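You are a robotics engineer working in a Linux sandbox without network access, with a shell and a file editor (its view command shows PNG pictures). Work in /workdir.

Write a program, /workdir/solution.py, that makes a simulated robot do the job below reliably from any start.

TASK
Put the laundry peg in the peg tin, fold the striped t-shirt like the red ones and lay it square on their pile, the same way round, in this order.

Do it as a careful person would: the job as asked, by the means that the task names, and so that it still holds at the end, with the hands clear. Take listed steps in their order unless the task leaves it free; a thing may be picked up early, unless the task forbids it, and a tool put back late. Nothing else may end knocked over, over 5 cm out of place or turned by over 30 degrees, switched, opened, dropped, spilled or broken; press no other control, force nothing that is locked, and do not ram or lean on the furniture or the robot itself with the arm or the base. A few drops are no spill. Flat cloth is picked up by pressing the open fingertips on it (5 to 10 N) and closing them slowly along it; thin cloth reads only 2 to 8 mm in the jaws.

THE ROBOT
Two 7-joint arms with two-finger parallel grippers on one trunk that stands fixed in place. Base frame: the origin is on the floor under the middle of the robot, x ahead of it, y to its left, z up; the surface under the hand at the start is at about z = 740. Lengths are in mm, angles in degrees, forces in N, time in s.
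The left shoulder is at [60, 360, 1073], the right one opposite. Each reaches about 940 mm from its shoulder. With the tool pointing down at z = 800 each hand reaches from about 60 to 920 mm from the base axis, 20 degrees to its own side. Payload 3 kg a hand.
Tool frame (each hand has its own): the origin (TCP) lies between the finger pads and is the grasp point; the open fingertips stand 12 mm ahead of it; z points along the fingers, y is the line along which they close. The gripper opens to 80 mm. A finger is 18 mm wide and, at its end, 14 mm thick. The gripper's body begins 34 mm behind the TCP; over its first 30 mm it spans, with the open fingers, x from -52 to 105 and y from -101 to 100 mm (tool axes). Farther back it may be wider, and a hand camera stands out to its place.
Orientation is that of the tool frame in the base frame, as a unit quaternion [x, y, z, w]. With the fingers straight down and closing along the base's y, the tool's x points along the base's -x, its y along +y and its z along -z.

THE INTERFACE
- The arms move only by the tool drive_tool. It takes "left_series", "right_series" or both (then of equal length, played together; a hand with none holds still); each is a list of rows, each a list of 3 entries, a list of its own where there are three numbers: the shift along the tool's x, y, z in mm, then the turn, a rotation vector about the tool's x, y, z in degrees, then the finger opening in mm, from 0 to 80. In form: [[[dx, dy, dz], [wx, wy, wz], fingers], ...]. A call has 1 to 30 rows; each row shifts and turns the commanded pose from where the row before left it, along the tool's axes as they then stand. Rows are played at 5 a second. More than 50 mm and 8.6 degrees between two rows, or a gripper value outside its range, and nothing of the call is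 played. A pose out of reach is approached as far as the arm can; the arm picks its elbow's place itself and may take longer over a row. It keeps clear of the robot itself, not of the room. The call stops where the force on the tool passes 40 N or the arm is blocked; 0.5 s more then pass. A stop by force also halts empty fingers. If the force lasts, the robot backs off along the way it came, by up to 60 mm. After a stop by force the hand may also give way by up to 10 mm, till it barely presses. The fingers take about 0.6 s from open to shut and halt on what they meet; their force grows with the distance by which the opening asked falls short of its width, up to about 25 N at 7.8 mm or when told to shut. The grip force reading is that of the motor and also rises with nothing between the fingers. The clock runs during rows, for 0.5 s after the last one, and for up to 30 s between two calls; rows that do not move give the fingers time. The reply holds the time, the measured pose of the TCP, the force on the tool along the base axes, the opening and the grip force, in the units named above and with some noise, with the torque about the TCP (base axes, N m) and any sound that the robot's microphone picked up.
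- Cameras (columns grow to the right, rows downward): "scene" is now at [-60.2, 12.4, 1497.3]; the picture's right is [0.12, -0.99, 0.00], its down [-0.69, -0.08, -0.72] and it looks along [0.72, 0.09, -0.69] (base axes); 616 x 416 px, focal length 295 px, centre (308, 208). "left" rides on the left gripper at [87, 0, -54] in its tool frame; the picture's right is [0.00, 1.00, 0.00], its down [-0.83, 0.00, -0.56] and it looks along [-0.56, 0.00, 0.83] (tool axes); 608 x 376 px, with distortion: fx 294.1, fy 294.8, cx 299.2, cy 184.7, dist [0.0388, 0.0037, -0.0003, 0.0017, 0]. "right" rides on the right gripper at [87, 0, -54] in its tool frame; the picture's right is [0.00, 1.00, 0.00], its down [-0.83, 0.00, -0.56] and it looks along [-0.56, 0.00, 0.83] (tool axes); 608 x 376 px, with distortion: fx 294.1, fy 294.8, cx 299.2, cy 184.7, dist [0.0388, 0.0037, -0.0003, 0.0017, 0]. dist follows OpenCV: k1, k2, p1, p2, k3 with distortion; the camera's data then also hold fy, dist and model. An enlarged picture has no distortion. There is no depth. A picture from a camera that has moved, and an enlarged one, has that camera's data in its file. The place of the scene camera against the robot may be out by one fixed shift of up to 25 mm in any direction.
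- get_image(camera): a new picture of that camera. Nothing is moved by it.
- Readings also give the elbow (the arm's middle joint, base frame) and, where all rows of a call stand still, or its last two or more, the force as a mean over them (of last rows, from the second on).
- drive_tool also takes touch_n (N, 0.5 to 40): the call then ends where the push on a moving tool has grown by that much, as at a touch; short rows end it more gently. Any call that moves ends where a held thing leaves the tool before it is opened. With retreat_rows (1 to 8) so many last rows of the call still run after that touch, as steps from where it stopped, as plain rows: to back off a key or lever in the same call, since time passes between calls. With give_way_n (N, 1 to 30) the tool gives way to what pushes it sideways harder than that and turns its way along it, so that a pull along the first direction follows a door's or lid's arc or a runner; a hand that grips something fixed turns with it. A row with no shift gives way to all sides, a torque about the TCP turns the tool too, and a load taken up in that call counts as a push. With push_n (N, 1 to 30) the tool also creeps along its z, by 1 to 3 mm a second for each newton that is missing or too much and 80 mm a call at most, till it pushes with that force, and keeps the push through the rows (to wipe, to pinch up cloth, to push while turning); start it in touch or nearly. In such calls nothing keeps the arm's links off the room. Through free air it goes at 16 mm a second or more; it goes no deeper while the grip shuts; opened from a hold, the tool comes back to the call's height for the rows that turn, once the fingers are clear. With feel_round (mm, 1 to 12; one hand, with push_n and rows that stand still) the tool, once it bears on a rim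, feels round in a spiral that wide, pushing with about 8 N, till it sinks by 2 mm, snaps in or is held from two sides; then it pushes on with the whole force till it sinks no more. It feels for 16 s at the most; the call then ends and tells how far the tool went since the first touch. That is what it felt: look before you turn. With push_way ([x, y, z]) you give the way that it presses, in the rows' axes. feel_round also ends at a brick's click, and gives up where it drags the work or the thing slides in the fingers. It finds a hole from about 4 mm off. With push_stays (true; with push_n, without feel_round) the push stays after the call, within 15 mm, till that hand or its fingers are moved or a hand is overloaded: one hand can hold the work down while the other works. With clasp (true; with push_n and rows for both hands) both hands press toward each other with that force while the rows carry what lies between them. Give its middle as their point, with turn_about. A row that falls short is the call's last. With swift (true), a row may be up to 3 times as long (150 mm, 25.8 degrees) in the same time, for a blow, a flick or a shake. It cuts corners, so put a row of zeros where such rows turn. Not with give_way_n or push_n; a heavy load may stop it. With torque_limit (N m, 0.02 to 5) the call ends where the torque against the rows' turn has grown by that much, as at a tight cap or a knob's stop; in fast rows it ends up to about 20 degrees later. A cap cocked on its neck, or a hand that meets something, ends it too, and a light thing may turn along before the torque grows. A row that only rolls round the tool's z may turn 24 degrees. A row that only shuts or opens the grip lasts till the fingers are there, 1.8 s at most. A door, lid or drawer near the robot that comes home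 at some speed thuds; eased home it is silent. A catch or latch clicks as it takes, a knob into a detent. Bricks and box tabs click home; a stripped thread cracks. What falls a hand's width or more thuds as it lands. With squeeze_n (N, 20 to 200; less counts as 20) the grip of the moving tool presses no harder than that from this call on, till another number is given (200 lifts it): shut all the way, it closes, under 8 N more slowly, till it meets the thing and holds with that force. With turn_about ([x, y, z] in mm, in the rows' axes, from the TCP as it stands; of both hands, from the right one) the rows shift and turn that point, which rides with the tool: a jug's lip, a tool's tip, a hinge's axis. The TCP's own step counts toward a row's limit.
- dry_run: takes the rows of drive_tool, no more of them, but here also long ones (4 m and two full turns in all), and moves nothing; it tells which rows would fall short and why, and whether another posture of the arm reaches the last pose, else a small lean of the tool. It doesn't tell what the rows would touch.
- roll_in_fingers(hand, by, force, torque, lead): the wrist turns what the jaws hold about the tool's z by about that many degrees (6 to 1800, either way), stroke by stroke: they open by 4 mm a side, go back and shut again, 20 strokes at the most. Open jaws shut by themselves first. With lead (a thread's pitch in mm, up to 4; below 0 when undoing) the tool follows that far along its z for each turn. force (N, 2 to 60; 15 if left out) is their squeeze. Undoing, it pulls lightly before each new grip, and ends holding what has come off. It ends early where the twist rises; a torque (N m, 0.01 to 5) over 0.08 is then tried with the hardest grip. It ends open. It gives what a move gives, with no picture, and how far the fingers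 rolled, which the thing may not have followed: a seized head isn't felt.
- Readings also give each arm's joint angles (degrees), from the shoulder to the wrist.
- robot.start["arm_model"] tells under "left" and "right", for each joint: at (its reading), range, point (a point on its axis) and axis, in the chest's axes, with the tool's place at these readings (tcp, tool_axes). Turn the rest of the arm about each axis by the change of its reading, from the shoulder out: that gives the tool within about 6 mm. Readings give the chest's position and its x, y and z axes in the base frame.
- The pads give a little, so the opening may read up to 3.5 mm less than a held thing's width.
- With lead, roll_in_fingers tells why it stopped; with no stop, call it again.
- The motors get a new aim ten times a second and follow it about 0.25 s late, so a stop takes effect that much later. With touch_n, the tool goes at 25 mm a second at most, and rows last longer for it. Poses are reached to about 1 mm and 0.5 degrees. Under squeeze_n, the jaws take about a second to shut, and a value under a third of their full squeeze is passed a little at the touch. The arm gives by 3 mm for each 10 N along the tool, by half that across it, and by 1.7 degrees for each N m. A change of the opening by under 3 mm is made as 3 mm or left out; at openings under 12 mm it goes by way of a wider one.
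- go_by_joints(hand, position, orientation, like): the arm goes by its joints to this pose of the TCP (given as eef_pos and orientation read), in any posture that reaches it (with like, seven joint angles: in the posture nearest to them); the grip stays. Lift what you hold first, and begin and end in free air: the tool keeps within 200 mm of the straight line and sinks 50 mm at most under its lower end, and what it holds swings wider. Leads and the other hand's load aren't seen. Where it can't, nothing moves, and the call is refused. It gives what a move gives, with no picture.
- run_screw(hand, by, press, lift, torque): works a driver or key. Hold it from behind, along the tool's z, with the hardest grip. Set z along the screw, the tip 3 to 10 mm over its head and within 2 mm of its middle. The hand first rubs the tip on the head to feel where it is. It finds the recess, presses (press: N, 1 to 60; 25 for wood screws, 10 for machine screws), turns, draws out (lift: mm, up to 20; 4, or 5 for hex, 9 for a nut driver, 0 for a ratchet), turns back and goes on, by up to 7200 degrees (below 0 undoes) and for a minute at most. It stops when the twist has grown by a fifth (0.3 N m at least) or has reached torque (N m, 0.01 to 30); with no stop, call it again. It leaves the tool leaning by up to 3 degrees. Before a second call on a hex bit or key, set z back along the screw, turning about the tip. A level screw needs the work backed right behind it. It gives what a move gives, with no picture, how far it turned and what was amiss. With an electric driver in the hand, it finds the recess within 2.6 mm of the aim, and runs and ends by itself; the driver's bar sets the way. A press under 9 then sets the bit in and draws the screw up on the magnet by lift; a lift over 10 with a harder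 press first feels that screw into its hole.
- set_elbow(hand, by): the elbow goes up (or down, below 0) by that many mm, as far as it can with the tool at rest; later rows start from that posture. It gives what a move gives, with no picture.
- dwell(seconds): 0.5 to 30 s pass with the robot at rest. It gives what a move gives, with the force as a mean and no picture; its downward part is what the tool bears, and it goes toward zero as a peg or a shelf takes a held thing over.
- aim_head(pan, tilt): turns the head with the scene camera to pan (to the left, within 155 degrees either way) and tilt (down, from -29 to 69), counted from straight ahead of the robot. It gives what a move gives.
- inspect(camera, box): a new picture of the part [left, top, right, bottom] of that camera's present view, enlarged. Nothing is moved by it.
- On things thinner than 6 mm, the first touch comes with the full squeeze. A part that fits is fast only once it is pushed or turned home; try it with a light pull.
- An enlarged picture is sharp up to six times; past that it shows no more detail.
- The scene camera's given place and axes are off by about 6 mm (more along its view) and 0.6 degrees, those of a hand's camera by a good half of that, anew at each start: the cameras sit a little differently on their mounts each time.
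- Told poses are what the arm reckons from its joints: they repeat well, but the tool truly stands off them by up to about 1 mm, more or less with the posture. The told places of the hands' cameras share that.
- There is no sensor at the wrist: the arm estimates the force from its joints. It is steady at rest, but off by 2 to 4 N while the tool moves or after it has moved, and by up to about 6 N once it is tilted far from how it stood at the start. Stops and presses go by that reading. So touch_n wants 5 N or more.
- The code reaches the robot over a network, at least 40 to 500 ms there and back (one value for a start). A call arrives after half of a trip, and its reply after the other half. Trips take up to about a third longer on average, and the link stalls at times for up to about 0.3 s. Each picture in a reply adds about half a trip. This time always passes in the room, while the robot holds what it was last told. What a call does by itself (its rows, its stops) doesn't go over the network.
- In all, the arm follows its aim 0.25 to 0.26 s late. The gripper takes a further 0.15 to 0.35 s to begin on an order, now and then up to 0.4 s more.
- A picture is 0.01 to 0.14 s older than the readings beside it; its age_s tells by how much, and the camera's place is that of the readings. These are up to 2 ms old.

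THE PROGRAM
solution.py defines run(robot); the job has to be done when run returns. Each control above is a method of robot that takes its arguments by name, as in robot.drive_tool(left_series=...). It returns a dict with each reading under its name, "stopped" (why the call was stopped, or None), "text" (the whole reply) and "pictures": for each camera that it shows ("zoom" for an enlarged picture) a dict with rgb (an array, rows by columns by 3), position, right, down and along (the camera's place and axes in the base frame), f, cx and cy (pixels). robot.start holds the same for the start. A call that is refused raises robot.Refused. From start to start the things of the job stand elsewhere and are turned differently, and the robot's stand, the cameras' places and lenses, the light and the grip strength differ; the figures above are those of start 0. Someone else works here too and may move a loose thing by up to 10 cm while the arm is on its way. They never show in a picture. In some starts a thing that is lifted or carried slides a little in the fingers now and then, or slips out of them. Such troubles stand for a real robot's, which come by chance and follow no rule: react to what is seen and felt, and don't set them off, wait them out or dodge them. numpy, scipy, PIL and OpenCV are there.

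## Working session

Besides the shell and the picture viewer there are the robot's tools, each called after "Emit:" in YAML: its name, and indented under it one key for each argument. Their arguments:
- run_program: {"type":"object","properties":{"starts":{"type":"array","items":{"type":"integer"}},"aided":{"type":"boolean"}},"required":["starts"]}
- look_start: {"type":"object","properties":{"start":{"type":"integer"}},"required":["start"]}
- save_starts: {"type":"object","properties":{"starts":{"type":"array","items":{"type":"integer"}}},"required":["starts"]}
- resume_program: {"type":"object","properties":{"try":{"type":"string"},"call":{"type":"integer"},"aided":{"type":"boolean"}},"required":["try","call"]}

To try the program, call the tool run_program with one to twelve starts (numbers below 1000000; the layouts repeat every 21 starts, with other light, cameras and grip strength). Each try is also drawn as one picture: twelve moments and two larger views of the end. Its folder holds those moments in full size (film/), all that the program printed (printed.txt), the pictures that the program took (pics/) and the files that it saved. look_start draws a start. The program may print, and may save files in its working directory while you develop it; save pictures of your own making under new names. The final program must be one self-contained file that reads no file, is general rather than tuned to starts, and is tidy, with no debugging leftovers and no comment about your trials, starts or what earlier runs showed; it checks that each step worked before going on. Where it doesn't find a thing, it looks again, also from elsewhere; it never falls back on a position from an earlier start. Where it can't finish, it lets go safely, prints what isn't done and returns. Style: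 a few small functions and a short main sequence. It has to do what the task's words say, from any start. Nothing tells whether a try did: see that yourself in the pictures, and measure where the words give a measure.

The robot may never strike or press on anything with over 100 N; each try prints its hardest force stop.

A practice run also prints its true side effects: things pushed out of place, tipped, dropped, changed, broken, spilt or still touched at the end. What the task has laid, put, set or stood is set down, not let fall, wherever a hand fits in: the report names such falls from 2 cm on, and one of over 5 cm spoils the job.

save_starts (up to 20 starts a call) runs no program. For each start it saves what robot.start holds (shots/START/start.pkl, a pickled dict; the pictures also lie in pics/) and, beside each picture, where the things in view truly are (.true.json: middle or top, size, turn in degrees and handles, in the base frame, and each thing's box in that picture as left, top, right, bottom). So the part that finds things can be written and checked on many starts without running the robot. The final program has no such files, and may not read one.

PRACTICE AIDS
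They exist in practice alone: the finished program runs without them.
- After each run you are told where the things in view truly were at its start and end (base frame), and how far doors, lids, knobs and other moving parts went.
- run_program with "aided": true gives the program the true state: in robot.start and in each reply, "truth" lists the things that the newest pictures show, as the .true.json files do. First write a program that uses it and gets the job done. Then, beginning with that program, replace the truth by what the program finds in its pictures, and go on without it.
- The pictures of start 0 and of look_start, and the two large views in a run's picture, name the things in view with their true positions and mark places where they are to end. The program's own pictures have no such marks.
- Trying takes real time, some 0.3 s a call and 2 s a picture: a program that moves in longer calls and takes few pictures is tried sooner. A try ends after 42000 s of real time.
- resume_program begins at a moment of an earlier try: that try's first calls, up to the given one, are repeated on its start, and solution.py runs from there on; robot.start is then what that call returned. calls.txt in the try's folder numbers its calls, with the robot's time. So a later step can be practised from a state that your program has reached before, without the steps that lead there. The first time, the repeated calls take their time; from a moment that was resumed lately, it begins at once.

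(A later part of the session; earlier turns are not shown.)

```bash
cd /workdir && cat src/d_job.py
```

```text
# ---------------------------------------------------------------- the table

class Table:
    """Where things are: the near edge, the tin, the pile and the free stretch between them."""

    def __init__(self, arms):
        park(arms)
        view = survey(arms)
        self.tin, self.pile = find_box(view, view.blue, 125, 85), find_box(view, view.red, 229, 189)
        if self.tin is None or self.pile is None:
            raise Trouble('the tin or the pile is not in view')
        self.edge = find_edge(view) + 35
        self.middle = self.free_middle()
        self.edge = find_edge(look_down(arms, self))

    def free_middle(self, wish=0.0):
        """The y nearest to the one wished for that leaves room for the shirt on both sides."""
        lean = np.radians(self.pile.angle)
        low = self.pile.centre[1] + 115 * abs(np.sin(lean)) + 95 * abs(np.cos(lean)) + 235
        high = self.tin.centre[1] - 45 - 235
        return float(np.clip(wish, low, high)) if low < high else (low + high) / 2

    @property
    def near_hand(self):
        return 'left' if self.middle > 0 else 'right'


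def park(arms):
    arms.travel({hand: in_air(hand, [380, 520 * SIDE[hand], 1100], 0, 80) for hand in SIDE})


def aside(table, hand, opening=80):
    return in_air(hand, [470, np.clip(table.middle + 450 * SIDE[hand], -520, 520), 1020], -45 * SIDE[hand], opening)


def survey(arms):
    picture = arms.scene([[x, y, TABLE] for x in (470, 1050) for y in (-760, 620)])
    return View(picture, (440, -800), (1080, 620), TABLE + 15, 2.5)


def look_at(arms, hand, spot, height, level, yaw=0.0, half=(220, 240), others=None):
    arms.travel({hand: looking_at(hand, spot, height, yaw), **(others or {})})
    return View(arms.picture(hand), np.subtract(spot, half), np.add(spot, half), level, 2.0 if height > 260 else 1.5)


def look_down(arms, table, height=530, level=TABLE + 5):
    """The whole free stretch from above."""
    hand = table.near_hand
    return look_at(arms, hand, (table.edge + 0.32 * height, table.middle), height, level, half=(0.6 * height, 400),
                   others={OTHER[hand]: aside(table, OTHER[hand])})


def rise(arms, hands, by=110):
    """Let go and take the hands straight up."""
    arms.move({hand: [raised(arms.now(hand), 0, min(80, arms.width(hand) + 28)), raised(arms.now(hand), by)]
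               for hand in hands})


def let_go(arms, table):
    """Bring whatever is still held down on the free stretch, and open."""
    held = [hand for hand in SIDE if arms.holds(hand)]
    free = [hand for hand in SIDE if hand not in held]
    if free:
        rise(arms, free, 60)
        arms.travel({hand: aside(table, hand) for hand in free})
    if held:
        apart = 110 * (len(held) - 1)
        spots = {hand: [table.edge + 140, table.middle + apart * SIDE[hand]] for hand in held}
        heights = (max(900, arms.now(held[0]).place[2]), TABLE + 60)
        arms.move({hand: [in_air(hand, spots[hand] + [z], -60 * SIDE[hand]) for z in heights] for hand in held})
        rise(arms, held)


# ---------------------------------------------------------------- the peg

def along(hand, box):
    """The yaw at which the fingers close across the box's length."""
    out = outward(hand, box.centre)
    return out + wrap(box.angle - out, 180)


def seek_peg(arms, table):
    park(arms)
    peg = find_peg(survey(arms)) or find_peg(look_down(arms, table))
    return peg


def pick_peg(arms, table, hand, peg):
    for height in (290, 170):
        view = look_at(arms, hand, peg.centre, height, TABLE + 12, along(hand, peg),
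                       others={OTHER[hand]: aside(table, OTHER[hand])})
        peg = find_peg(view)
        if peg is None:
            raise Trouble('the peg is not where it was')
    grasp = in_air(hand, np.append(peg.centre, TABLE + TIPS + 4), along(hand, peg), most=18)
    arms.move({hand: raised(grasp, 28, 46)})
    arms.move({hand: grasp}, touch_n=8)
    arms.carry({hand: [raised(arms.now(hand), 0, 0), raised(grasp, 30)]})


def set_peg_down(arms, hand, spot, floor, yaw):
    aim = in_air(hand, np.append(spot, floor + TIPS + 4), yaw, most=9)
    arms.carry({hand: raised(aim, 40)})
    arms.carry({hand: aim}, touch_n=6)
    arms.move({hand: [raised(arms.now(hand), 0, arms.width(hand) + 14), raised(aim, 100)]})


def peg_in_tin(arms, table):
    view = look_at(arms, 'left', table.tin.centre, 220, TABLE + 14, along('left', table.tin))
    tin = find_box(view, view.blue, 125, 85)
    if tin is None:
        return False
    table.tin = tin
    inside = morph(view.hull(view.blue | (np.hypot(view.x - tin.centre[0], view.y - tin.centre[1]) < 45)),
                   cv2.MORPH_ERODE, view.size(12))
    return morph(inside & ~view.blue, cv2.MORPH_OPEN, view.size(6)).sum() * view.res ** 2 > 450


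def bring_peg_to_tin(arms, table):
    hand = 'left'
    arms.carry({hand: raised(arms.now(hand), 90)})
    for height in (130, 60):
        yaw = along(hand, table.tin)
        arms.carry({hand: in_air(hand, np.append(table.tin.centre - 0.4 * height * way(yaw), TABLE + 50 + height), yaw)},
                   rest=1)
        view = View(arms.picture(hand), table.tin.centre - 220, table.tin.centre + 220, TABLE + 33, 1.5)
        table.tin = find_box(view, view.blue, 125, 85) or table.tin
    set_peg_down(arms, hand, table.tin.centre, TABLE + 4, along(hand, table.tin))


def put_peg_in_tin(arms, table):
    for _ in range(7):
        try:
            peg = seek_peg(arms, table)
            if peg is None:
                if peg_in_tin(arms, table):
                    return
                move_shirt_off(arms, table)
            elif np.linalg.norm(peg.centre - shoulder('left')[:2]) < 775:
                pick_peg(arms, table, 'left', peg)
                bring_peg_to_tin(arms, table)
                if peg_in_tin(arms, table):
                    return
            else:
                pick_peg(arms, table, 'right', peg)
                spot = np.array([table.edge + 48, min(table.middle - 60, -40)])
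                arms.carry({'right': [raised(arms.now('right'), 60), in_air('right', np.append(spot, 850), -60)]})
                set_peg_down(arms, 'right', spot, TABLE, -60)
        except Trouble as trouble:
            print('peg:', trouble)
            let_go(arms, table)
    raise Trouble('the peg is not in the tin')


def move_shirt_off(arms, table):
    """Draw the shirt aside, to see what lies under it."""
    hand, spot = pinch_corner(arms, table, look_down(arms, table))
    away = [table.edge + 110, spot[1] + (150 if spot[1] < table.middle + 60 else -200)]
    arms.carry({hand: [in_air(hand, place, 0) for place in (np.append(spot, 900), away + [900], away + [800])]})
    rise(arms, [hand])


# ---------------------------------------------------------------- opening the shirt

def facing(hand):
    """The yaw at which two hands hold a sheet between them, their cameras outward."""
    return -90.0 * SIDE[hand]


def pinch_corner(arms, table, view):
    """Take the shirt by the corner that sticks out at its near left."""
    tip = farthest_tip(view.points(view.shirt()), way(120), 36)
    hand = 'right' if np.linalg.norm(tip - shoulder('right')[:2]) < 805 else 'left'
    arms.travel({OTHER[hand]: aside(table, OTHER[hand])})
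    arms.pinch({hand: on_table(hand, tip, 30 if hand == 'right' else -60)}, 36, height=20)
    return hand, tip


def take_far_corner(arms, table, keeper):
    """Let the shirt hang from one hand, draw it out on the table, and pinch the trailing corner with the other."""
    hand, side, x = OTHER[keeper], SIDE[keeper], table.edge + 135
    places = [arms.now(keeper).place + [0, 0, 130], [x, table.middle - 60 * side, 1300]]
    arms.carry({keeper: [in_air(keeper, place, facing(keeper)) for place in places], hand: aside(table, hand)}, step=70)
    places = [[x, table.middle - 150 * side, 1270], [x, table.middle + 270 * side, 885]]
    arms.carry({keeper: [in_air(keeper, place, facing(keeper)) for place in places]})
    view = look_at(arms, hand, (x, table.middle - 50 * side), 340, TABLE + 5, facing(hand), half=(200, 290))
    tip = farthest_tip(view.points(view.shirt()), [0, -side], 30)
    arms.pinch({hand: on_table(hand, tip, facing(hand))}, 32)


def sheet(table, x, height, span):
    return {hand: in_air(hand, [x, table.middle + SIDE[hand] * span / 2, TABLE + height], facing(hand)) for hand in SIDE}


def span_of(arms):
    return np.linalg.norm(arms.now('left').place - arms.now('right').place)


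def hang_taut(arms, table):
    """Lift the shirt with both hands, draw it taut and see how it hangs."""
    x, height = table.edge + 150, 475
    aims = sheet(table, x, height, max(span_of(arms) - 5, 270))
    arms.carry({hand: [raised(arms.now(hand), 70), aim] for hand, aim in aims.items()})
    arms.carry(sheet(table, x, height, 560), step=10, touch_n=5)
    span = span_of(arms)
    low, high = (TABLE, table.middle - span / 2 - 100), (TABLE + height - 20, table.middle + span / 2 + 100)
    picture = arms.scene([[x, y, z] for z in (low[0], high[0] + 60) for y in (low[1], high[1])])
    return Hang(View(picture, low, high, x, 2.5, upright=True), arms.now('left').place, span)


GRIPS = {'hem': np.array([137.0, 18.0]), 'sleeve': np.array([160.0, 358.0])}      # where one side is held
OUTWARD = {'hem': np.array([0.7, -0.7]), 'sleeve': np.array([0.57, 0.82])}
JAW = 28.0                                                                        # the opening for taking an edge


def nearest_grip(own):
    """Which part of the shirt this (u, v) is nearest to, on which side, and how near."""
    side = np.sign(own[0]) or 1.0
    gaps = {part: np.linalg.norm(own * [side, 1] - grip) for part, grip in GRIPS.items()}
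    part = min(gaps, key=gaps.get)
    return part, side, gaps[part]


def sleeve_hand(hang):
    """The hand that has the sleeve, if the shirt hangs by a sleeve and the hem corner on the same side."""
    parts, sides, gaps = zip(*map(nearest_grip, hang.ends))
    if parts[0] != parts[1] and sides[0] == sides[1] and max(gaps) < 80:
        return 'left' if parts[0] == 'sleeve' else 'right'
    return None


def next_grip(hang):
    """The hand that keeps its hold, and the free-hanging (s, d) for the other, with the way out of the cloth there."""
    options = []
    ring = 20 * way(np.arange(0, 360, 45)).T
    for keeper, at in (('left', 0), ('right', hang.span)):
        kept, kept_side, gap = nearest_grip(hang.grips[keeper])
        for part, side in ((part, side) for part in GRIPS for side in (1, -1)):
            place, beyond = (hang.place((GRIPS[part] + mm * OUTWARD[part]) * [side, 1]) for mm in (16, 36))
            if place[1] > 130 and abs(place[0] - at) > 130 and hang.layers(place + ring).max() < 2:
                cost = (gap if kept == 'hem' else 30 + 3 * gap) + 150 * (part == kept or side != kept_side)
                options.append((cost, keeper, place, beyond - place))
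    return min(options, key=lambda option: option[0])[1:] if options else None


def regrip(arms, table, hang, keeper, place, out):
    """Lay the hanging part on the table, trailing toward the robot, and move one hand to this place on it."""
    hand, span = OTHER[keeper], hang.span - 25
    x = min(table.edge + max(hang.depth, place[1] + 30), *(farthest_x(h, table.middle + SIDE[h] * span / 2, 860) for h in SIDE))
    start, end = sheet(table, x - hang.depth - 25, hang.depth + 25, span), sheet(table, x, 85, span)
    arms.carry({h: [start[h], end[h]] for h in SIDE})
    rise(arms, [hand], 60)
    expected = np.array([x + 45 - place[1], table.middle + span * (0.5 - place[0] / hang.span)])
    view = look_at(arms, hand, (table.edge + 110, expected[1]), 340, TABLE + 5, facing(hand), half=(190, 260))
    spot = farthest_tip(view.points(view.shirt()), -out[::-1], 34, expected)
    spot[0] = max(spot[0], table.edge + 22)
    arms.pinch({hand: on_table(hand, spot, heading(arms.now(keeper).place[:2] - spot))}, 32)


def hold_one_side(arms, table):
    """With both hands on the shirt, change grips till it hangs from one side. Returns how it hangs."""
    for _ in range(8):
        hang = hang_taut(arms, table)
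        if hang.misfit < 0.43 and sleeve_hand(hang):
            return hang
        choice = next_grip(hang) if hang.misfit < 0.43 else None
        if choice:
            regrip(arms, table, hang, *choice)
        else:
            keeper = min(SIDE, key=arms.width)
            arms.move({hand: raised(arms.now(hand), 0, 0 if hand == keeper else 40) for hand in SIDE}, rest=2)
            take_far_corner(arms, table, keeper)
    raise Trouble('the shirt does not open')


# ---------------------------------------------------------------- folding

HALF_WIDTH = 94.0                  # of the folded shirt


def lay_across(arms, table, sleeve):
    """Lay the shirt down toward the robot and fold the side that is held back over it."""
    side, hem = SIDE[sleeve], OTHER[sleeve]
    grips = {hem: GRIPS['hem'], sleeve: np.array([GRIPS['sleeve'][0], GRIPS['hem'][1] + span_of(arms) - 16])}
    y = table.free_middle(50 * side) - 220 * side
    far = min(farthest_x(hand, y + side * v, 895) for hand, (_, v) in grips.items())
    x = min(table.edge + HALF_WIDTH + 14, far - 240, farthest_x(sleeve, y + side * 358, 825) - 174)
    lie, paths = Lie((x, y), 90 * side), {}
    for hand, (u, v) in grips.items():
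        end = np.append(lie.place([-lie.far * (u - 6), v]), TABLE + TIPS + 20)
        top = np.array([min(far, x + 285), end[1], TABLE + TIPS + 262 + u])
        paths[hand] = [in_air(hand, place, facing(hand)) for place in (top, top, top, (top + end) / 2, end)]
    arms.carry(paths)
    fold_side(arms, lie, grips, -lie.far, (HALF_WIDTH, HALF_WIDTH))


def fold_side(arms, lie, grips, side, edges):
    """Carry the held side over, so that the fold lies at these u by the hem and by the collar, and let go."""
    paths, inward = {}, np.append(-side * lie.axes[0], 0)
    for hand, (u, v) in grips.items():
        edge = np.interp(v, [0, 440], edges)
        radius, yaw = u - edge, facing(hand) + wrap(lie.angle - 90, 180)
        fold = np.append(lie.place([side * edge, v]), TABLE + TIPS + 14)
        path = [in_air(hand, fold + radius * (ahead * inward + [0, 0, up]), yaw, most=20)
                for ahead, up in ((-0.6, 0.55), (0, 0.8), (0.55, 0.55))]
        end, turn = fold + (radius - 12) * inward, upright(yaw, -14, heading(inward))
        paths[hand] = path + [Aim(end + [0, 0, 4], turn), Aim(end, turn, 20), Aim(end, turn), Aim(end, turn),
                              Aim(end + 26 * inward, turn), Aim(end + 34 * inward + [0, 0, 100], turn)]
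    arms.move(paths, step=35)


def pinch_far_side(arms, lie):
    sleeve = 'left' if lie.axes[1, 1] > 0 else 'right'
    grips = {sleeve: GRIPS['sleeve'], OTHER[sleeve]: GRIPS['hem']}
    arms.pinch({hand: on_table(hand, lie.place([lie.far * (u + JAW / 2), v]), facing(hand) + wrap(lie.angle - 90, 180))
                for hand, (u, v) in grips.items()}, JAW, shift=-lie.far * JAW / 2 * lie.axes[0])
    return grips


def far_side_open(view, mask, lie):
    parts = [(110, 0), (160, 0), (160, 60)], [(110, 414), (147, 397), (205, 357)]
    return abs(wrap(lie.angle - 90, 180)) < 40 and all(share_seen(view, mask, lie, part, 18) > 0.6 for part in parts)


def near_fold(view, mask, lie):
    """How far the folded near edge is from the centre line, by the hem and by the collar, and how crooked it is."""
    u, v = (lie.own(view.points(mask)) * [-lie.far, 1]).T
    rows = np.arange(20, 400, 20)
    edge = [u[np.abs(v - row) < 10].max(initial=0) for row in rows]
    line = np.polyfit(rows, edge, 1)
    return np.polyval(line, [0, 440]), np.abs(np.polyval(line, rows) - edge).max()


def fold_sides(arms, table):
    """From any hold of both hands to a strip that lies on its front, with both sides folded onto the back."""
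    for _ in range(6):
        hang = hold_one_side(arms, table)
        lay_across(arms, table, sleeve_hand(hang))
        view = look_down(arms, table)
        mask = view.shirt()
        lie = fit_shirt(view, mask)
        if not far_side_open(view, mask, lie):
            take_far_corner(arms, table, pinch_corner(arms, table, view)[0])
            continue
        near, crooked = near_fold(view, mask, lie)
        grips = pinch_far_side(arms, lie)
        if hang.front and crooked < 20 and np.abs(near - HALF_WIDTH).max() < 28:
            fold_side(arms, lie, grips, lie.far, 2 * HALF_WIDTH - near + 0.4 * (near.mean() - HALF_WIDTH))
            return lie.angle
    raise Trouble('the shirt does not lie flat')


def outline_of(view, mask, angle):
    """The rectangle round the partly folded shirt, whose collar points about this way."""
    box = box_round(view.points(mask))
    angle += wrap(box.angle - angle, 90)
    width, length = np.ptp(Lie(box.centre, angle).own(view.points(mask)), axis=0)
    return Box(box.centre, length, width, angle)


def free_yaw(hand, spots, yaws):
    """These yaws, or all of them turned half round, whichever leaves the wrist more room at these spots."""
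    return min(([yaw + turn for yaw in yaws] for turn in (0, 180)),
               key=lambda option: max(abs(wrap(yaw - outward(hand, spot) - 45)) for yaw, spot in zip(option, spots)))


def spread_fingers(arms, hand):
    """Press on the gathered cloth and open the fingers, which draws it flat again."""
    arms.move({hand: [arms.now(hand)] * 4 + [raised(arms.now(hand), 0, 80)]}, push_n=5)


GATHER, CARRY = True, 'corner'


def fold_in_half(arms, table, angle):
    view = look_down(arms, table, 500, TABLE + 8)
    strip = outline_of(view, view.shirt(), angle)
    if strip.length < 390 or strip.width > 250:
        raise Trouble('the sides are not folded neatly')
    start, end = (strip.centre + v * way(strip.angle) for v in (16 - strip.length / 2, strip.length / 2 - 42))
    hand = min(SIDE, key=lambda h: max(np.linalg.norm(spot - shoulder(h)[:2]) for spot in (start, end)))
    yaw = free_yaw(hand, (start, end), [strip.angle + 90 * (not GATHER)] * 2)[0]
    arms.travel({OTHER[hand]: aside(table, OTHER[hand])})
    arms.pinch({hand: on_table(hand, start, yaw)}, 80 if GATHER else 40, height=16)
    path = (0.04, 40), (0.42, 165), (0.58, 175), (0.95, 55), (1, 30)
    arms.carry({hand: [in_air(hand, np.append(start + share * (end - start), TABLE + TIPS + z), yaw, most=18)
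                       for share, z in path]}, step=40)
    if GATHER:
        spread_fingers(arms, hand)
    rise(arms, [hand])
    return strip.angle


# ---------------------------------------------------------------- stacking

def look_at_pile(arms, table, level):
    return look_at(arms, 'right', table.pile.centre, 400, level, half=(250, 270), others={'left': aside(table, 'left')})


def find_pile(arms, table):
    """The pile's top, with the heading of its collar end as the angle."""
    view = look_at_pile(arms, table, TABLE + 34)
    box = find_box(view, view.footprint(view.red, 24), 229, 189)
    if box is None:
        raise Trouble('the pile is not in view')
    u, v = Lie(box.centre, box.angle).own(np.stack([view.x, view.y], -1)).transpose(2, 0, 1)
    dark = np.maximum(0, blur(view.light, 7) - blur(view.light, 1))
    collar = [dark[(np.abs(u) < 40) & (np.abs(sign * v - 58) < 24)].mean()
              + 0.02 * np.mean(~view.red[(np.abs(u) < 30) & (np.abs(sign * v - box.length / 2 + 8) < 5)])
              for sign in (1, -1)]
    return box._replace(angle=wrap(box.angle + 180 * (collar[1] > collar[0])))


def lay_on_pile(arms, table, angle):
    hand = 'right'
    pile = table.pile = find_pile(arms, table)
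    view = look_down(arms, table, 400, TABLE + 14)
    packet = outline_of(view, view.shirt(), angle)
    lie = Lie(packet.centre, packet.angle)
    own = np.array([lie.far * (packet.width / 2 - 16) * (CARRY == 'corner'), (22 if CARRY == 'gather' else 15) - packet.length / 2])
    start, end = lie.place(own), Lie(pile.centre, pile.angle).place(own * [-1, 1])
    ahead, trailing = unit(packet.centre - start), unit(pile.centre - end)
    across = 90 * (CARRY != 'gather')
    yaw, new_yaw = free_yaw(hand, (start, end), (heading(ahead) + across, heading(-trailing) + across))
    arms.travel({'left': aside(table, 'left')})
    arms.pinch({hand: on_table(hand, start, yaw)}, 80 if CARRY == 'gather' else 56, height=26)
    length, top = 2 * np.linalg.norm(own) + 20, TABLE + 42 + TIPS
    lift = [np.append(start + 20 * ahead, TABLE + 70), np.append(start + 0.6 * length * ahead, top + length + 20)]
    lay = [np.append(end + run * trailing, top + rise) for run, rise in
           ((length, length + 25), (length - 10, length - 5), (45, 50), (0, 14))]
    between = in_air(hand, (lift[-1] + lay[0]) / 2, yaw + wrap(new_yaw - yaw) / 2)
    arms.carry({hand: [in_air(hand, place, yaw) for place in lift] + [between, in_air(hand, lay[0], new_yaw)]}, step=35)
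    peek(arms, hand)
    arms.carry({hand: [in_air(hand, place, new_yaw) for place in lay[1:]]}, step=35)
    if CARRY == 'gather':
        spread_fingers(arms, hand)
    rise(arms, [hand])
    view = look_at_pile(arms, table, TABLE + 56)
    laid = outline_of(view, view.footprint(view.shirt(), 12), pile.angle)
    print('pile', np.round(np.hstack(pile)), 'laid', np.round(np.hstack(laid)))


def peek(arms, hand):
    pass


def fold_and_stack(arms, table):
    for _ in range(ATTEMPTS):
        try:
            take_far_corner(arms, table, pinch_corner(arms, table, look_down(arms, table))[0])
            return lay_on_pile(arms, table, fold_in_half(arms, table, fold_sides(arms, table)))
        except Trouble as trouble:
            print('shirt:', trouble)
            let_go(arms, table)
    raise Trouble('the shirt is not folded on the pile')


ATTEMPTS = 4


def run(robot):
    arms = Arms(robot)
    try:
        table = Table(arms)
        put_peg_in_tin(arms, table)
        table.middle = table.free_middle()
        fold_and_stack(arms, table)
    except Trouble as trouble:
        print('Not done:', trouble)
    park(arms)
```

```bash
cd /workdir && cat dev/x.py dev/wrap.py dev/names.py dev/build.sh
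```

```text
import os
LIMIT = 270
ATTEMPTS = 2
_N = int(os.getcwd().split('start')[-1].split('_')[0]) if 'start' in os.getcwd() else 0
GATHER, CARRY = {0: (True, 'corner'), 1: (True, 'gather'), 2: (True, 'edge'), 3: (False, 'corner'), 4: (True, 'gather'), 7: (False, 'edge'),
                 9: (True, 'corner'), 10: (False, 'gather'), 13: (True, 'edge'), 15: (True, 'corner'), 5: (False, 'corner'), 8: (True, 'gather')}.get(_N % 21, (True, 'corner'))
def snap(arms, corners, name):
    cv2.imwrite(f"v{_S['n']:02d}z_{name}{_S['calls']}.png", arms.scene(corners)['rgb'][..., ::-1])
def peek(arms, hand):
    p = arms.now(hand).place
    snap(arms, [p + [0, y, z] for y in (-220, 220) for z in (-340, 40)], 'peek')
_fold_side = fold_side
def fold_side(arms, lie, grips, side, edges):
    if side != lie.far: snap(arms, [np.append(lie.place([u, v]), TABLE) for u in (-250, 250) for v in (-30, 470)], 'laid')
    _fold_side(arms, lie, grips, side, edges)
def resumed(robot, middle=29.6):
    robot.start['pictures'] = robot.get_image(camera='scene')['pictures']
    arms, table = Arms(robot), Table.__new__(Table)
    arms.opening = {h: 0.0 if arms.width(h) < 15 else float(min(80, arms.width(h))) for h in SIDE}
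    table.edge, table.middle = 514.0, middle
    table.tin, table.pile = Box(np.array([740., 400]), 125, 85, 0), Box(np.array([760., -341]), 229, 189, 26)
    return arms, table
def dev_run(robot):
    if robot.start['time_s'] < 1: return print(time.ctime()) or _run(robot)
    if robot.start['time_s'] < 20: return print('tiny', time.ctime(), list(robot.start), os.getcwd())
    arms, table = resumed(robot)
    lay_on_pile(arms, table, fold_in_half(arms, table, fold_sides(arms, table)))


# ================= development logging =================
import os, time, pickle, functools, traceback
_LOG = open('log.txt', 'w'); _T0 = time.time(); _S = {'n': 0, 'calls': 0, 't': 0.0, 'truth': None, 'depth': 0}
START = int(os.getcwd().split('start')[-1].split('_')[0]) if 'start' in os.getcwd() else 0
class TimeUp(BaseException): pass
def _f(x):
    if isinstance(x, (Arms, Table, View)): return '.'
    if isinstance(x, Hang): return f'Hang(span {x.span:.0f} mis {x.misfit:.2f} {x.ends.round().astype(int).tolist()} depth {x.depth:.0f} front {x.front})'
    if isinstance(x, Lie): return f'Lie({_f(x.origin)},{x.angle:.1f})'
    if isinstance(x, Aim): return f'Aim({_f(x.place)})'
    if isinstance(x, np.ndarray): return str(np.round(x.astype(float), 1).tolist()) if x.size < 9 else '[..]'
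    if isinstance(x, (float, np.floating)): return f'{x:.2f}'
    if isinstance(x, (tuple, list)): return '(' + ','.join(map(_f, x)) + ')'
    if isinstance(x, dict): return '{' + ','.join(f'{k[0]}:{_f(v)}' for k, v in x.items()) + '}'
    return str(x)
def log(*a): print('  ' * _S['depth'] + ' '.join(map(_f, a)), file=_LOG, flush=True)
_call = Arms.call
def _logged_call(self, control, **kw):
    if _S['t'] > globals().get('LIMIT', 1e9): raise TimeUp()
    r = _call(self, control, **kw); _S['calls'] += 1; _S['t'] = r.get('time_s', _S['t'])
    if control in ('get_image', 'inspect'):
        _S['truth'] = r.get('truth'); _S['pic'] = next(iter(r['pictures'].values()))
        for t in r.get('truth') or []:
            if t['name'].startswith('striped'): log('  truth', t['centre'], t.get('own_corners'), 'neck', t.get('neck'), 'open', t.get('lies_open'), 'top', t.get('top_z'), {k + ' ': v for k, v in t.items() if k not in ('name', 'centre', 'own_corners', 'neck', 'lies_open', 'top_z', 'box')})
    else:
        hs = [h for h in SIDE if h + '_series' in kw]
        log(f"#{_S['calls']} t{r['time_s']} r{time.time() - _T0:.0f}", *[k for k in kw if 'series' not in k], *[f"{h[0].upper()}{np.round(r[h + '_eef_pos']).astype(int).tolist()} F{np.round(r[h + '_contact_force']).astype(int).tolist()} w{r[h + '_width']} g{r[h + '_grasp_force']:.0f}" for h in hs], r['stopped'] or '')
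    return r
Arms.call = _logged_call
_vinit = View.__init__
def _logged_view(self, picture, *a, **k):
    _S['n'] += 1; self.n = _S['n']; name = f"v{_S['n']:02d}_{_S.get('where', '')}"; self.name = name
    pickle.dump((picture, a, k, _S['truth']), open(name + '.pkl', 'wb')); log('  view', name)
    _vinit(self, picture, *a, **k)
    cv2.imwrite(name + '.png', self.rgb[::-1, ::-1, ::-1])
View.__init__ = _logged_view
def _traced(name, where=True):
    fn = globals()[name]
    @functools.wraps(fn)
    def g(*a, **k):
        old = _S.get('where', '')
        if where: log('>', name, *a); _S['where'] = name; _S['depth'] += 1
        try: r = fn(*a, **k)
        except Trouble as e: log('! ', name, e); raise
        finally:
            if where: _S['depth'] -= 1; _S['where'] = old
        if r is not None: log('<', name, r)
        return r
    globals()[name] = g
for _n in TRACE_STEPS.split():
    if _n in globals(): _traced(_n)
for _n in TRACE_VALUES.split():
    if _n in globals(): _traced(_n, False)
_run = run
def run(robot):
    try: (globals().get('dev_run') or _run)(robot)
    except TimeUp: log('TIME UP'); print('TIME UP')
    except Exception: log(traceback.format_exc()); print(traceback.format_exc()[-600:])
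    print('sim time', _S['t'])

TRACE_STEPS = '''put_peg_in_tin seek_peg pick_peg set_peg_down peg_in_tin bring_peg_to_tin move_shirt_off pinch_corner take_far_corner hang_taut regrip lay_across fold_side pinch_far_side fold_sides fold_in_half find_pile lay_on_pile let_go'''
TRACE_VALUES = '''find_peg find_box find_edge fit_shirt outline_of next_grip sleeve_hand far_side_open near_fold'''
#!/bin/bash
# usage: build.sh [final | extra.py]
cd /workdir
if [ "$1" = final ]; then cat src/[a-z]_*.py > solution.py; else cat src/[a-z]_*.py dev/names.py $1 dev/wrap.py > solution.py; fi
python3 -m py_compile solution.py
```

```bash
cd /workdir && cat src/b_see.py
```

```text
# ---------------------------------------------------------------- seeing

def project(picture, points):
    d = np.asarray(points, float) - picture['position']
    depth = np.maximum(d @ picture['along'], 1.0)
    x, y = d @ picture['right'] / depth, d @ picture['down'] / depth
    if 'dist' in picture:
        k1, k2, p1, p2, _ = picture['dist']
        r2 = x * x + y * y
        gain = 1 + k1 * r2 + k2 * r2 * r2
        x, y = (x * gain + 2 * p1 * x * y + p2 * (r2 + 2 * x * x),
                y * gain + p1 * (r2 + 2 * y * y) + 2 * p2 * x * y)
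    return picture['cx'] + picture['f'] * x, picture['cy'] + picture.get('fy', picture['f']) * y


def disc(size):
    return cv2.getStructuringElement(cv2.MORPH_ELLIPSE, (size, size))


def morph(mask, how, size):
    return cv2.morphologyEx(mask.astype(np.uint8), how, disc(size)) > 0


def blur(image, sigma):
    return cv2.GaussianBlur(image.astype(np.float32), (0, 0), sigma)


class View:
    """A picture redrawn on a level plane (or on an upright one, with x as the height), and its colours."""

    def __init__(self, picture, low, high, level, res=2.0, upright=False):
        self.low, self.res, self.level, self.eye = np.array(low, float), res, level, np.array(picture['position'])
        self.x, self.y = np.meshgrid(np.arange(low[0], high[0], res), np.arange(low[1], high[1], res), indexing='ij')
        plane = [self.x, self.y, np.full_like(self.x, level)]
        col, row = project(picture, np.stack(plane[::-1] if upright else plane, -1))
        rows, cols = picture['rgb'].shape[:2]
        self.seen = (col > 1) & (col < cols - 2) & (row > 1) & (row < rows - 2)
        if 'dist' in picture:
            self.seen &= (row < 258) | (np.abs(col - 300) < 70)       # the open fingers hide the rest
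        self.rgb = cv2.remap(picture['rgb'], col.astype(np.float32), row.astype(np.float32), cv2.INTER_LINEAR)
        bright = np.log(blur(self.rgb, 1.2 / res) + 4)
        red, blue = bright[..., 0] - bright[..., 1], bright[..., 2] - bright[..., 1]
        wood = self.seen & (blue < -0.3) & (red < 0.33)
        if wood.sum() < 200:
            raise Trouble('the table is not in view')
        red, blue = red - np.median(red[wood]), blue - np.median(blue[wood])
        self.light = bright[..., 1]
        self.table = self.seen & (blue < 0.12) & (np.abs(red) < 0.12)
        self.top = self.seen if upright else self.seen & self.hull(morph(self.table, cv2.MORPH_OPEN, self.size(24)))
        self.cloth = self.top & (blue > 0.29) & (red < 0.06) & (red > -0.42)
        self.red = self.top & (blue > 0.2) & (red > 0.3)
        self.blue = self.top & (blue > 0.5) & (red < -0.42)
        self.beige = self.top & (blue > 0.14) & (blue < 0.42) & (red > -0.07) & (red < 0.13)

    def hull(self, mask):
        corners = [cv2.findNonZero(blob.astype(np.uint8)) for blob in self.blobs(mask, 6000)]
        if not corners:
            raise Trouble('the table is not in view')
        return cv2.fillConvexPoly(np.zeros(mask.shape, np.uint8), cv2.convexHull(np.vstack(corners)), 1) > 0

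    def points(self, mask):
        return np.stack([self.x[mask], self.y[mask]], -1)

    def pixels(self, points):
        return (np.asarray(points) - self.low) / self.res

    def at(self, image, points):
        index = np.clip(np.rint(self.pixels(points)).astype(int), 0, np.array(image.shape[:2]) - 1)
        return image[index[..., 0], index[..., 1]]

    def footprint(self, mask, below):
        """What is left of a thick thing's mask without its sides, which reach this far below the view's level."""
        gain = (self.eye[2] - self.level) / (self.eye[2] - self.level + below)
        return mask & self.at(mask, self.eye[:2] + gain * (np.stack([self.x, self.y], -1) - self.eye[:2]))

    def size(self, mm):
        return int(mm / self.res) // 2 * 2 + 1

    def blobs(self, mask, least):
        """The mask's connected parts of at least this area, the largest first, with their holes filled."""
        contours, _ = cv2.findContours(mask.astype(np.uint8), cv2.RETR_EXTERNAL, cv2.CHAIN_APPROX_SIMPLE)
        contours = sorted(contours, key=cv2.contourArea, reverse=True)
        return [cv2.drawContours(np.zeros(mask.shape, np.uint8), [c], -1, 1, -1) > 0
                for c in contours if cv2.contourArea(c) * self.res ** 2 >= least]

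    def shirt(self, allowed=True):
        mask = self.cloth & allowed & ~morph(self.blue, cv2.MORPH_DILATE, self.size(8))
        mask = morph(morph(mask, cv2.MORPH_CLOSE, self.size(6)), cv2.MORPH_OPEN, self.size(10))
        stripes = np.abs(self.stripes(mask)) > 0.5
        found = [b for b in self.blobs(mask, 1500) if (b & stripes).sum() > 0.15 * b.sum()]
        if not found:
            raise Trouble('the striped t-shirt is not in view')
        return found[0]

    def stripes(self, mask):
        """Per pixel a complex number: 0 on plain cloth, else of size 1 at twice the heading across the stripes."""
        inner = morph(mask, cv2.MORPH_ERODE, self.size(10))
        along_x, along_y = np.gradient(blur(self.light, 2 / self.res), self.res)
        twice = inner * (along_x + 1j * along_y) ** 2
        sigma = 9 / self.res
        mean = (blur(twice.real, sigma) + 1j * blur(twice.imag, sigma)) / (blur(inner, sigma) + 0.05)
        return mask * mean / np.maximum(np.abs(mean), 0.0008)


Box = namedtuple('Box', 'centre length width angle')


def box_round(points):
    """The smallest rectangle round the points; angle is the heading of its long side."""
    centre, (a, b), angle = cv2.minAreaRect(points.astype(np.float32))
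    return Box(np.array(centre), max(a, b), min(a, b), wrap(angle if a >= b else angle + 90, 180))


def find_peg(view):
    others = morph(view.cloth & ~view.beige, cv2.MORPH_OPEN, view.size(14)) | view.red | view.blue
    mask = view.beige & ~morph(others, cv2.MORPH_DILATE, view.size(8))
    mask = morph(morph(mask, cv2.MORPH_CLOSE, view.size(7)), cv2.MORPH_OPEN, view.size(7))
    for blob in view.blobs(mask, 400):
        box = box_round(view.points(blob))
        rim = morph(blob, cv2.MORPH_DILATE, view.size(24)) & ~morph(blob, cv2.MORPH_DILATE, view.size(10))
        if 55 < box.length < 115 and box.width < 42 and view.table[rim & view.top].mean() > 0.5:
            return box
    return None


def find_box(view, mask, length, width):
    """The patch of this colour that has about this size."""
    for blob in view.blobs(morph(mask, cv2.MORPH_CLOSE, view.size(8)), 0.5 * length * width):
        box = box_round(view.points(blob))
        if box.length < length + 90 and box.width < width + 90:
            return box
    return None


def find_edge(view):
    """How far ahead the table begins."""
    return float(np.percentile([view.x[column.argmax(), 0] for column in view.top.T if column.any()], 30))


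class Lie:
    """How the flat shirt lies: where its hem's middle is and which way its collar points."""

    def __init__(self, origin, angle):
        self.origin, self.angle = np.array(origin, float), angle
        self.axes = np.array([way(angle - 90), way(angle)])
        self.far = 1.0 if self.axes[0, 0] > 0 else -1.0       # the sign of u on the side away from the robot

    def place(self, own):
        return self.origin + np.asarray(own, float) @ self.axes

    def own(self, points):
        return (np.asarray(points) - self.origin) @ self.axes.T


def along_outline(corners, step=6.0):
    """Points along a chain of corners, and the unit normals there."""
    points, normals = [], []
    for a, b in zip(corners, corners[1:]):
        a, b = np.array(a, float), np.array(b, float)
        for share in np.arange(step / 2, np.linalg.norm(b - a), step):
            points.append(a + share * unit(b - a))
            normals.append(unit([b[1] - a[1], a[0] - b[0]]))
    return np.array(points), np.array(normals)


def rim_of(view, mask):
    """The mask's outline, where it is really seen against something else."""
    hidden = morph(~view.top, cv2.MORPH_DILATE, 5)
    return mask & ~morph(mask, cv2.MORPH_ERODE, 3) & ~hidden


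def distance_to(view, mask):
    return cv2.distanceTransform((~mask).astype(np.uint8), cv2.DIST_L2, 3) * view.res


def fit_shirt(view, mask):
    """Lay the shirt's pattern over what is seen: by outline, run of the stripes and plain yoke."""
    stripes = view.stripes(mask)
    strength = np.abs(stripes)
    near_rim = np.exp(-(distance_to(view, rim_of(view, mask)) / 9) ** 2)
    cell, size = 8.0, 160
    shrink = lambda a: np.fft.rfft2(cv2.resize(a.astype(np.float32), None, fx=view.res / cell, fy=view.res / cell,
                                               interpolation=cv2.INTER_AREA), (size, size))
    seen = [shrink(a) for a in (mask, stripes.real, stripes.imag, mask * (1 - 2 * strength), near_rim)]
    edge_points = along_outline(np.vstack([OUTLINE, OUTLINE[:1]]), cell)[0]
    grid = np.stack(np.meshgrid(*[np.arange(size) - size // 2] * 2, indexing='ij'), -1) * cell
    best = (-np.inf, None)
    for angle in range(0, 360, 5):
        lie = Lie(-220 * way(angle), angle)
        whole, edge = np.zeros((2, size, size), np.float32)
        cv2.fillPoly(whole, [np.rint(lie.place(OUTLINE)[:, ::-1] / cell + size // 2).astype(np.int32)], 1)
        edge[tuple(np.rint(lie.place(edge_points) / cell + size // 2).astype(int).T)] = 1
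        plain = whole * (lie.own(grid)[..., 1] > YOKE)
        whole, plain, edge = (np.fft.rfft2(np.fft.ifftshift(a)).conj() for a in (whole, plain, edge))
        cos, sin = way(2 * angle)
        score = np.fft.irfft2(1.5 * seen[0] * whole + (cos * seen[1] + sin * seen[2]) * (whole - plain)
                              + seen[3] * plain + 5 * seen[4] * edge)
        if score.max() > best[0]:
            middle = view.low + (np.array(np.unravel_index(score.argmax(), score.shape)) + 0.5) * cell
            best = (score.max(), Lie(middle - 220 * way(angle), angle))
    return refine_fit(view.points(rim_of(view, mask)), best[1])


def refine_fit(rim, lie):
    model, normals = along_outline(np.vstack([OUTLINE, OUTLINE[:1]]))
    for spread in (14, 10, 7, 5, 5):
        gaps = lie.own(rim)[None] - model[:, None]
        gaps = gaps[np.arange(len(model)), (gaps ** 2).sum(-1).argmin(1)]
        weight = np.exp(-(gaps ** 2).sum(-1) / (4 * spread ** 2))
        lever = (model[:, 0] * normals[:, 1] - (model[:, 1] - 220) * normals[:, 0]) / 200
        rows = np.column_stack([normals, lever]) * weight[:, None]
        step = np.linalg.solve(rows.T @ rows + 0.5 * np.eye(3), rows.T @ (weight * (gaps * normals).sum(-1)))
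        angle = lie.angle + np.degrees(step[2] / 200)
        lie = Lie(lie.place([step[0], 220 + step[1]]) - 220 * way(angle), angle)
    return lie


def share_seen(view, mask, lie, corners, within=13):
    """How much of this stretch of the far half's outline is where it should be."""
    points = lie.place(along_outline(corners)[0] * [lie.far, 1])
    return np.mean(view.at(distance_to(view, rim_of(view, mask)), points) < within)


def shows_heart(view, mask):
    return any(blob.sum() * view.res ** 2 < 2500 for blob in view.blobs(view.red & mask, 100))


def farthest_tip(points, direction, inset=40, near=None):
    """A place to pinch just inside the part that reaches farthest in this direction, near a given place if any."""
    reach = points @ unit(direction)
    if near is not None:
        gaps = points - near
        reach -= 0.008 * (gaps @ way(heading(direction) + 90)) ** 2 + 999 * (np.linalg.norm(gaps, axis=1) > 110)
    return points[np.linalg.norm(points - points[np.argmax(reach)], axis=1) < inset].mean(0)


def pattern_at(own):
    """What the shirt has at these (u, v): 0 nothing, 1 stripes, 2 plain cloth."""
    pattern = cv2.fillPoly(np.zeros((400, 400), np.uint8), [np.rint(OUTLINE[:, ::-1] / 5 + 200).astype(np.int32)], 1)
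    index = np.clip(np.rint(own / 5 + 200).astype(int), 0, 399)
    return pattern[index[..., 0], index[..., 1]] * (1 + (own[..., 1] > YOKE))


class Hang:
    """The shirt as it hangs taut between the hands, doubled over the line from one grip to the other.

    Places on it are (s, d): s from the left hand toward the right one, d down from that line.
    """

    def __init__(self, view, left, span):
        mask, self.span = view.shirt(), span
        self.grid = np.stack(np.meshgrid(np.arange(10, span, 14.0), np.arange(40, 450, 14.0)), -1).reshape(-1, 2)
        pixels = left[[2, 1]] - self.grid[:, ::-1]
        self.stripes = view.at(view.stripes(mask), pixels)
        self.filled = view.at(mask, pixels)
        sure = view.at(view.hull(morph(view.table, cv2.MORPH_OPEN, view.size(24))), pixels)
        self.seen = self.filled & (sure | (np.abs(self.stripes) > 0.6))      # plain cloth looks like the wall
        self.front = shows_heart(view, mask)
        rim, normals = along_outline(np.vstack([OUTLINE, OUTLINE[:1]]), 25)
        spots = np.vstack([rim - 12 * normals, (rim - 55 * normals)[::2]])
        pairs = np.array([(a, b) for a in spots[spots[:, 0] > 0] for b in spots])
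        nudges = (np.indices((3, 3, 3, 3)).reshape(4, -1).T - 1).reshape(-1, 2, 2)
        for step in (12, 6, 0):
            pairs = pairs[np.abs(np.linalg.norm(pairs[:, 0] - pairs[:, 1], axis=1) - min(0.93 * span, 490)) < 35]
            misfits = self.misfits(pairs)
            pairs = (pairs[np.argsort(misfits)[:5], None] + step * nudges).reshape(-1, 2, 2)
        self.misfit, self.ends = misfits.min(), pairs[0]
        self.grips = dict(zip(SIDE, self.ends))
        self.depth = self.grid[self.seen, 1].max()

    def own(self, ends, places, side):
        """The (u, v) that hang at these places, on one side of the line."""
        start, run = ends[..., 0, None, :], ends[..., 1, None, :] - ends[..., 0, None, :]
        across = side * run[..., ::-1] * [1, -1] * self.span / (run ** 2).sum(-1, keepdims=True)
        return start + places[:, :1] / self.span * run + places[:, 1:] * across

    def misfits(self, pairs):
        """For each pair of grips, the share of the picture that it doesn't explain."""
        kinds, costs = [], []
        for side in (1, -1):
            kinds.append(pattern_at(self.own(pairs, self.grid, side)))
            run = (pairs[:, 1] - pairs[:, 0]) @ [-side, 1j]
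            expected = (kinds[-1] == 1) * (run / np.abs(run))[:, None] ** 2
            costs.append(np.where(self.filled, 0.5 * np.abs(self.stripes - expected), 0.7))
        totals = [np.where(kinds[a] > 0, costs[a], np.where(kinds[b] > 0, costs[b], self.seen)).sum(1)
                  for a, b in ((0, 1), (1, 0))]
        return np.minimum(*totals) / max(self.seen.sum(), 1)

    def place(self, own):
        run = self.ends[1] - self.ends[0]
        across, along = Lie(self.ends[0], heading(run)).own(own)
        stretch = self.span / np.linalg.norm(run)
        return np.array([along * stretch, abs(across) / stretch])

    def layers(self, places):
        return sum((pattern_at(self.own(self.ends, places, side)) > 0).astype(int) for side in (1, -1))
```

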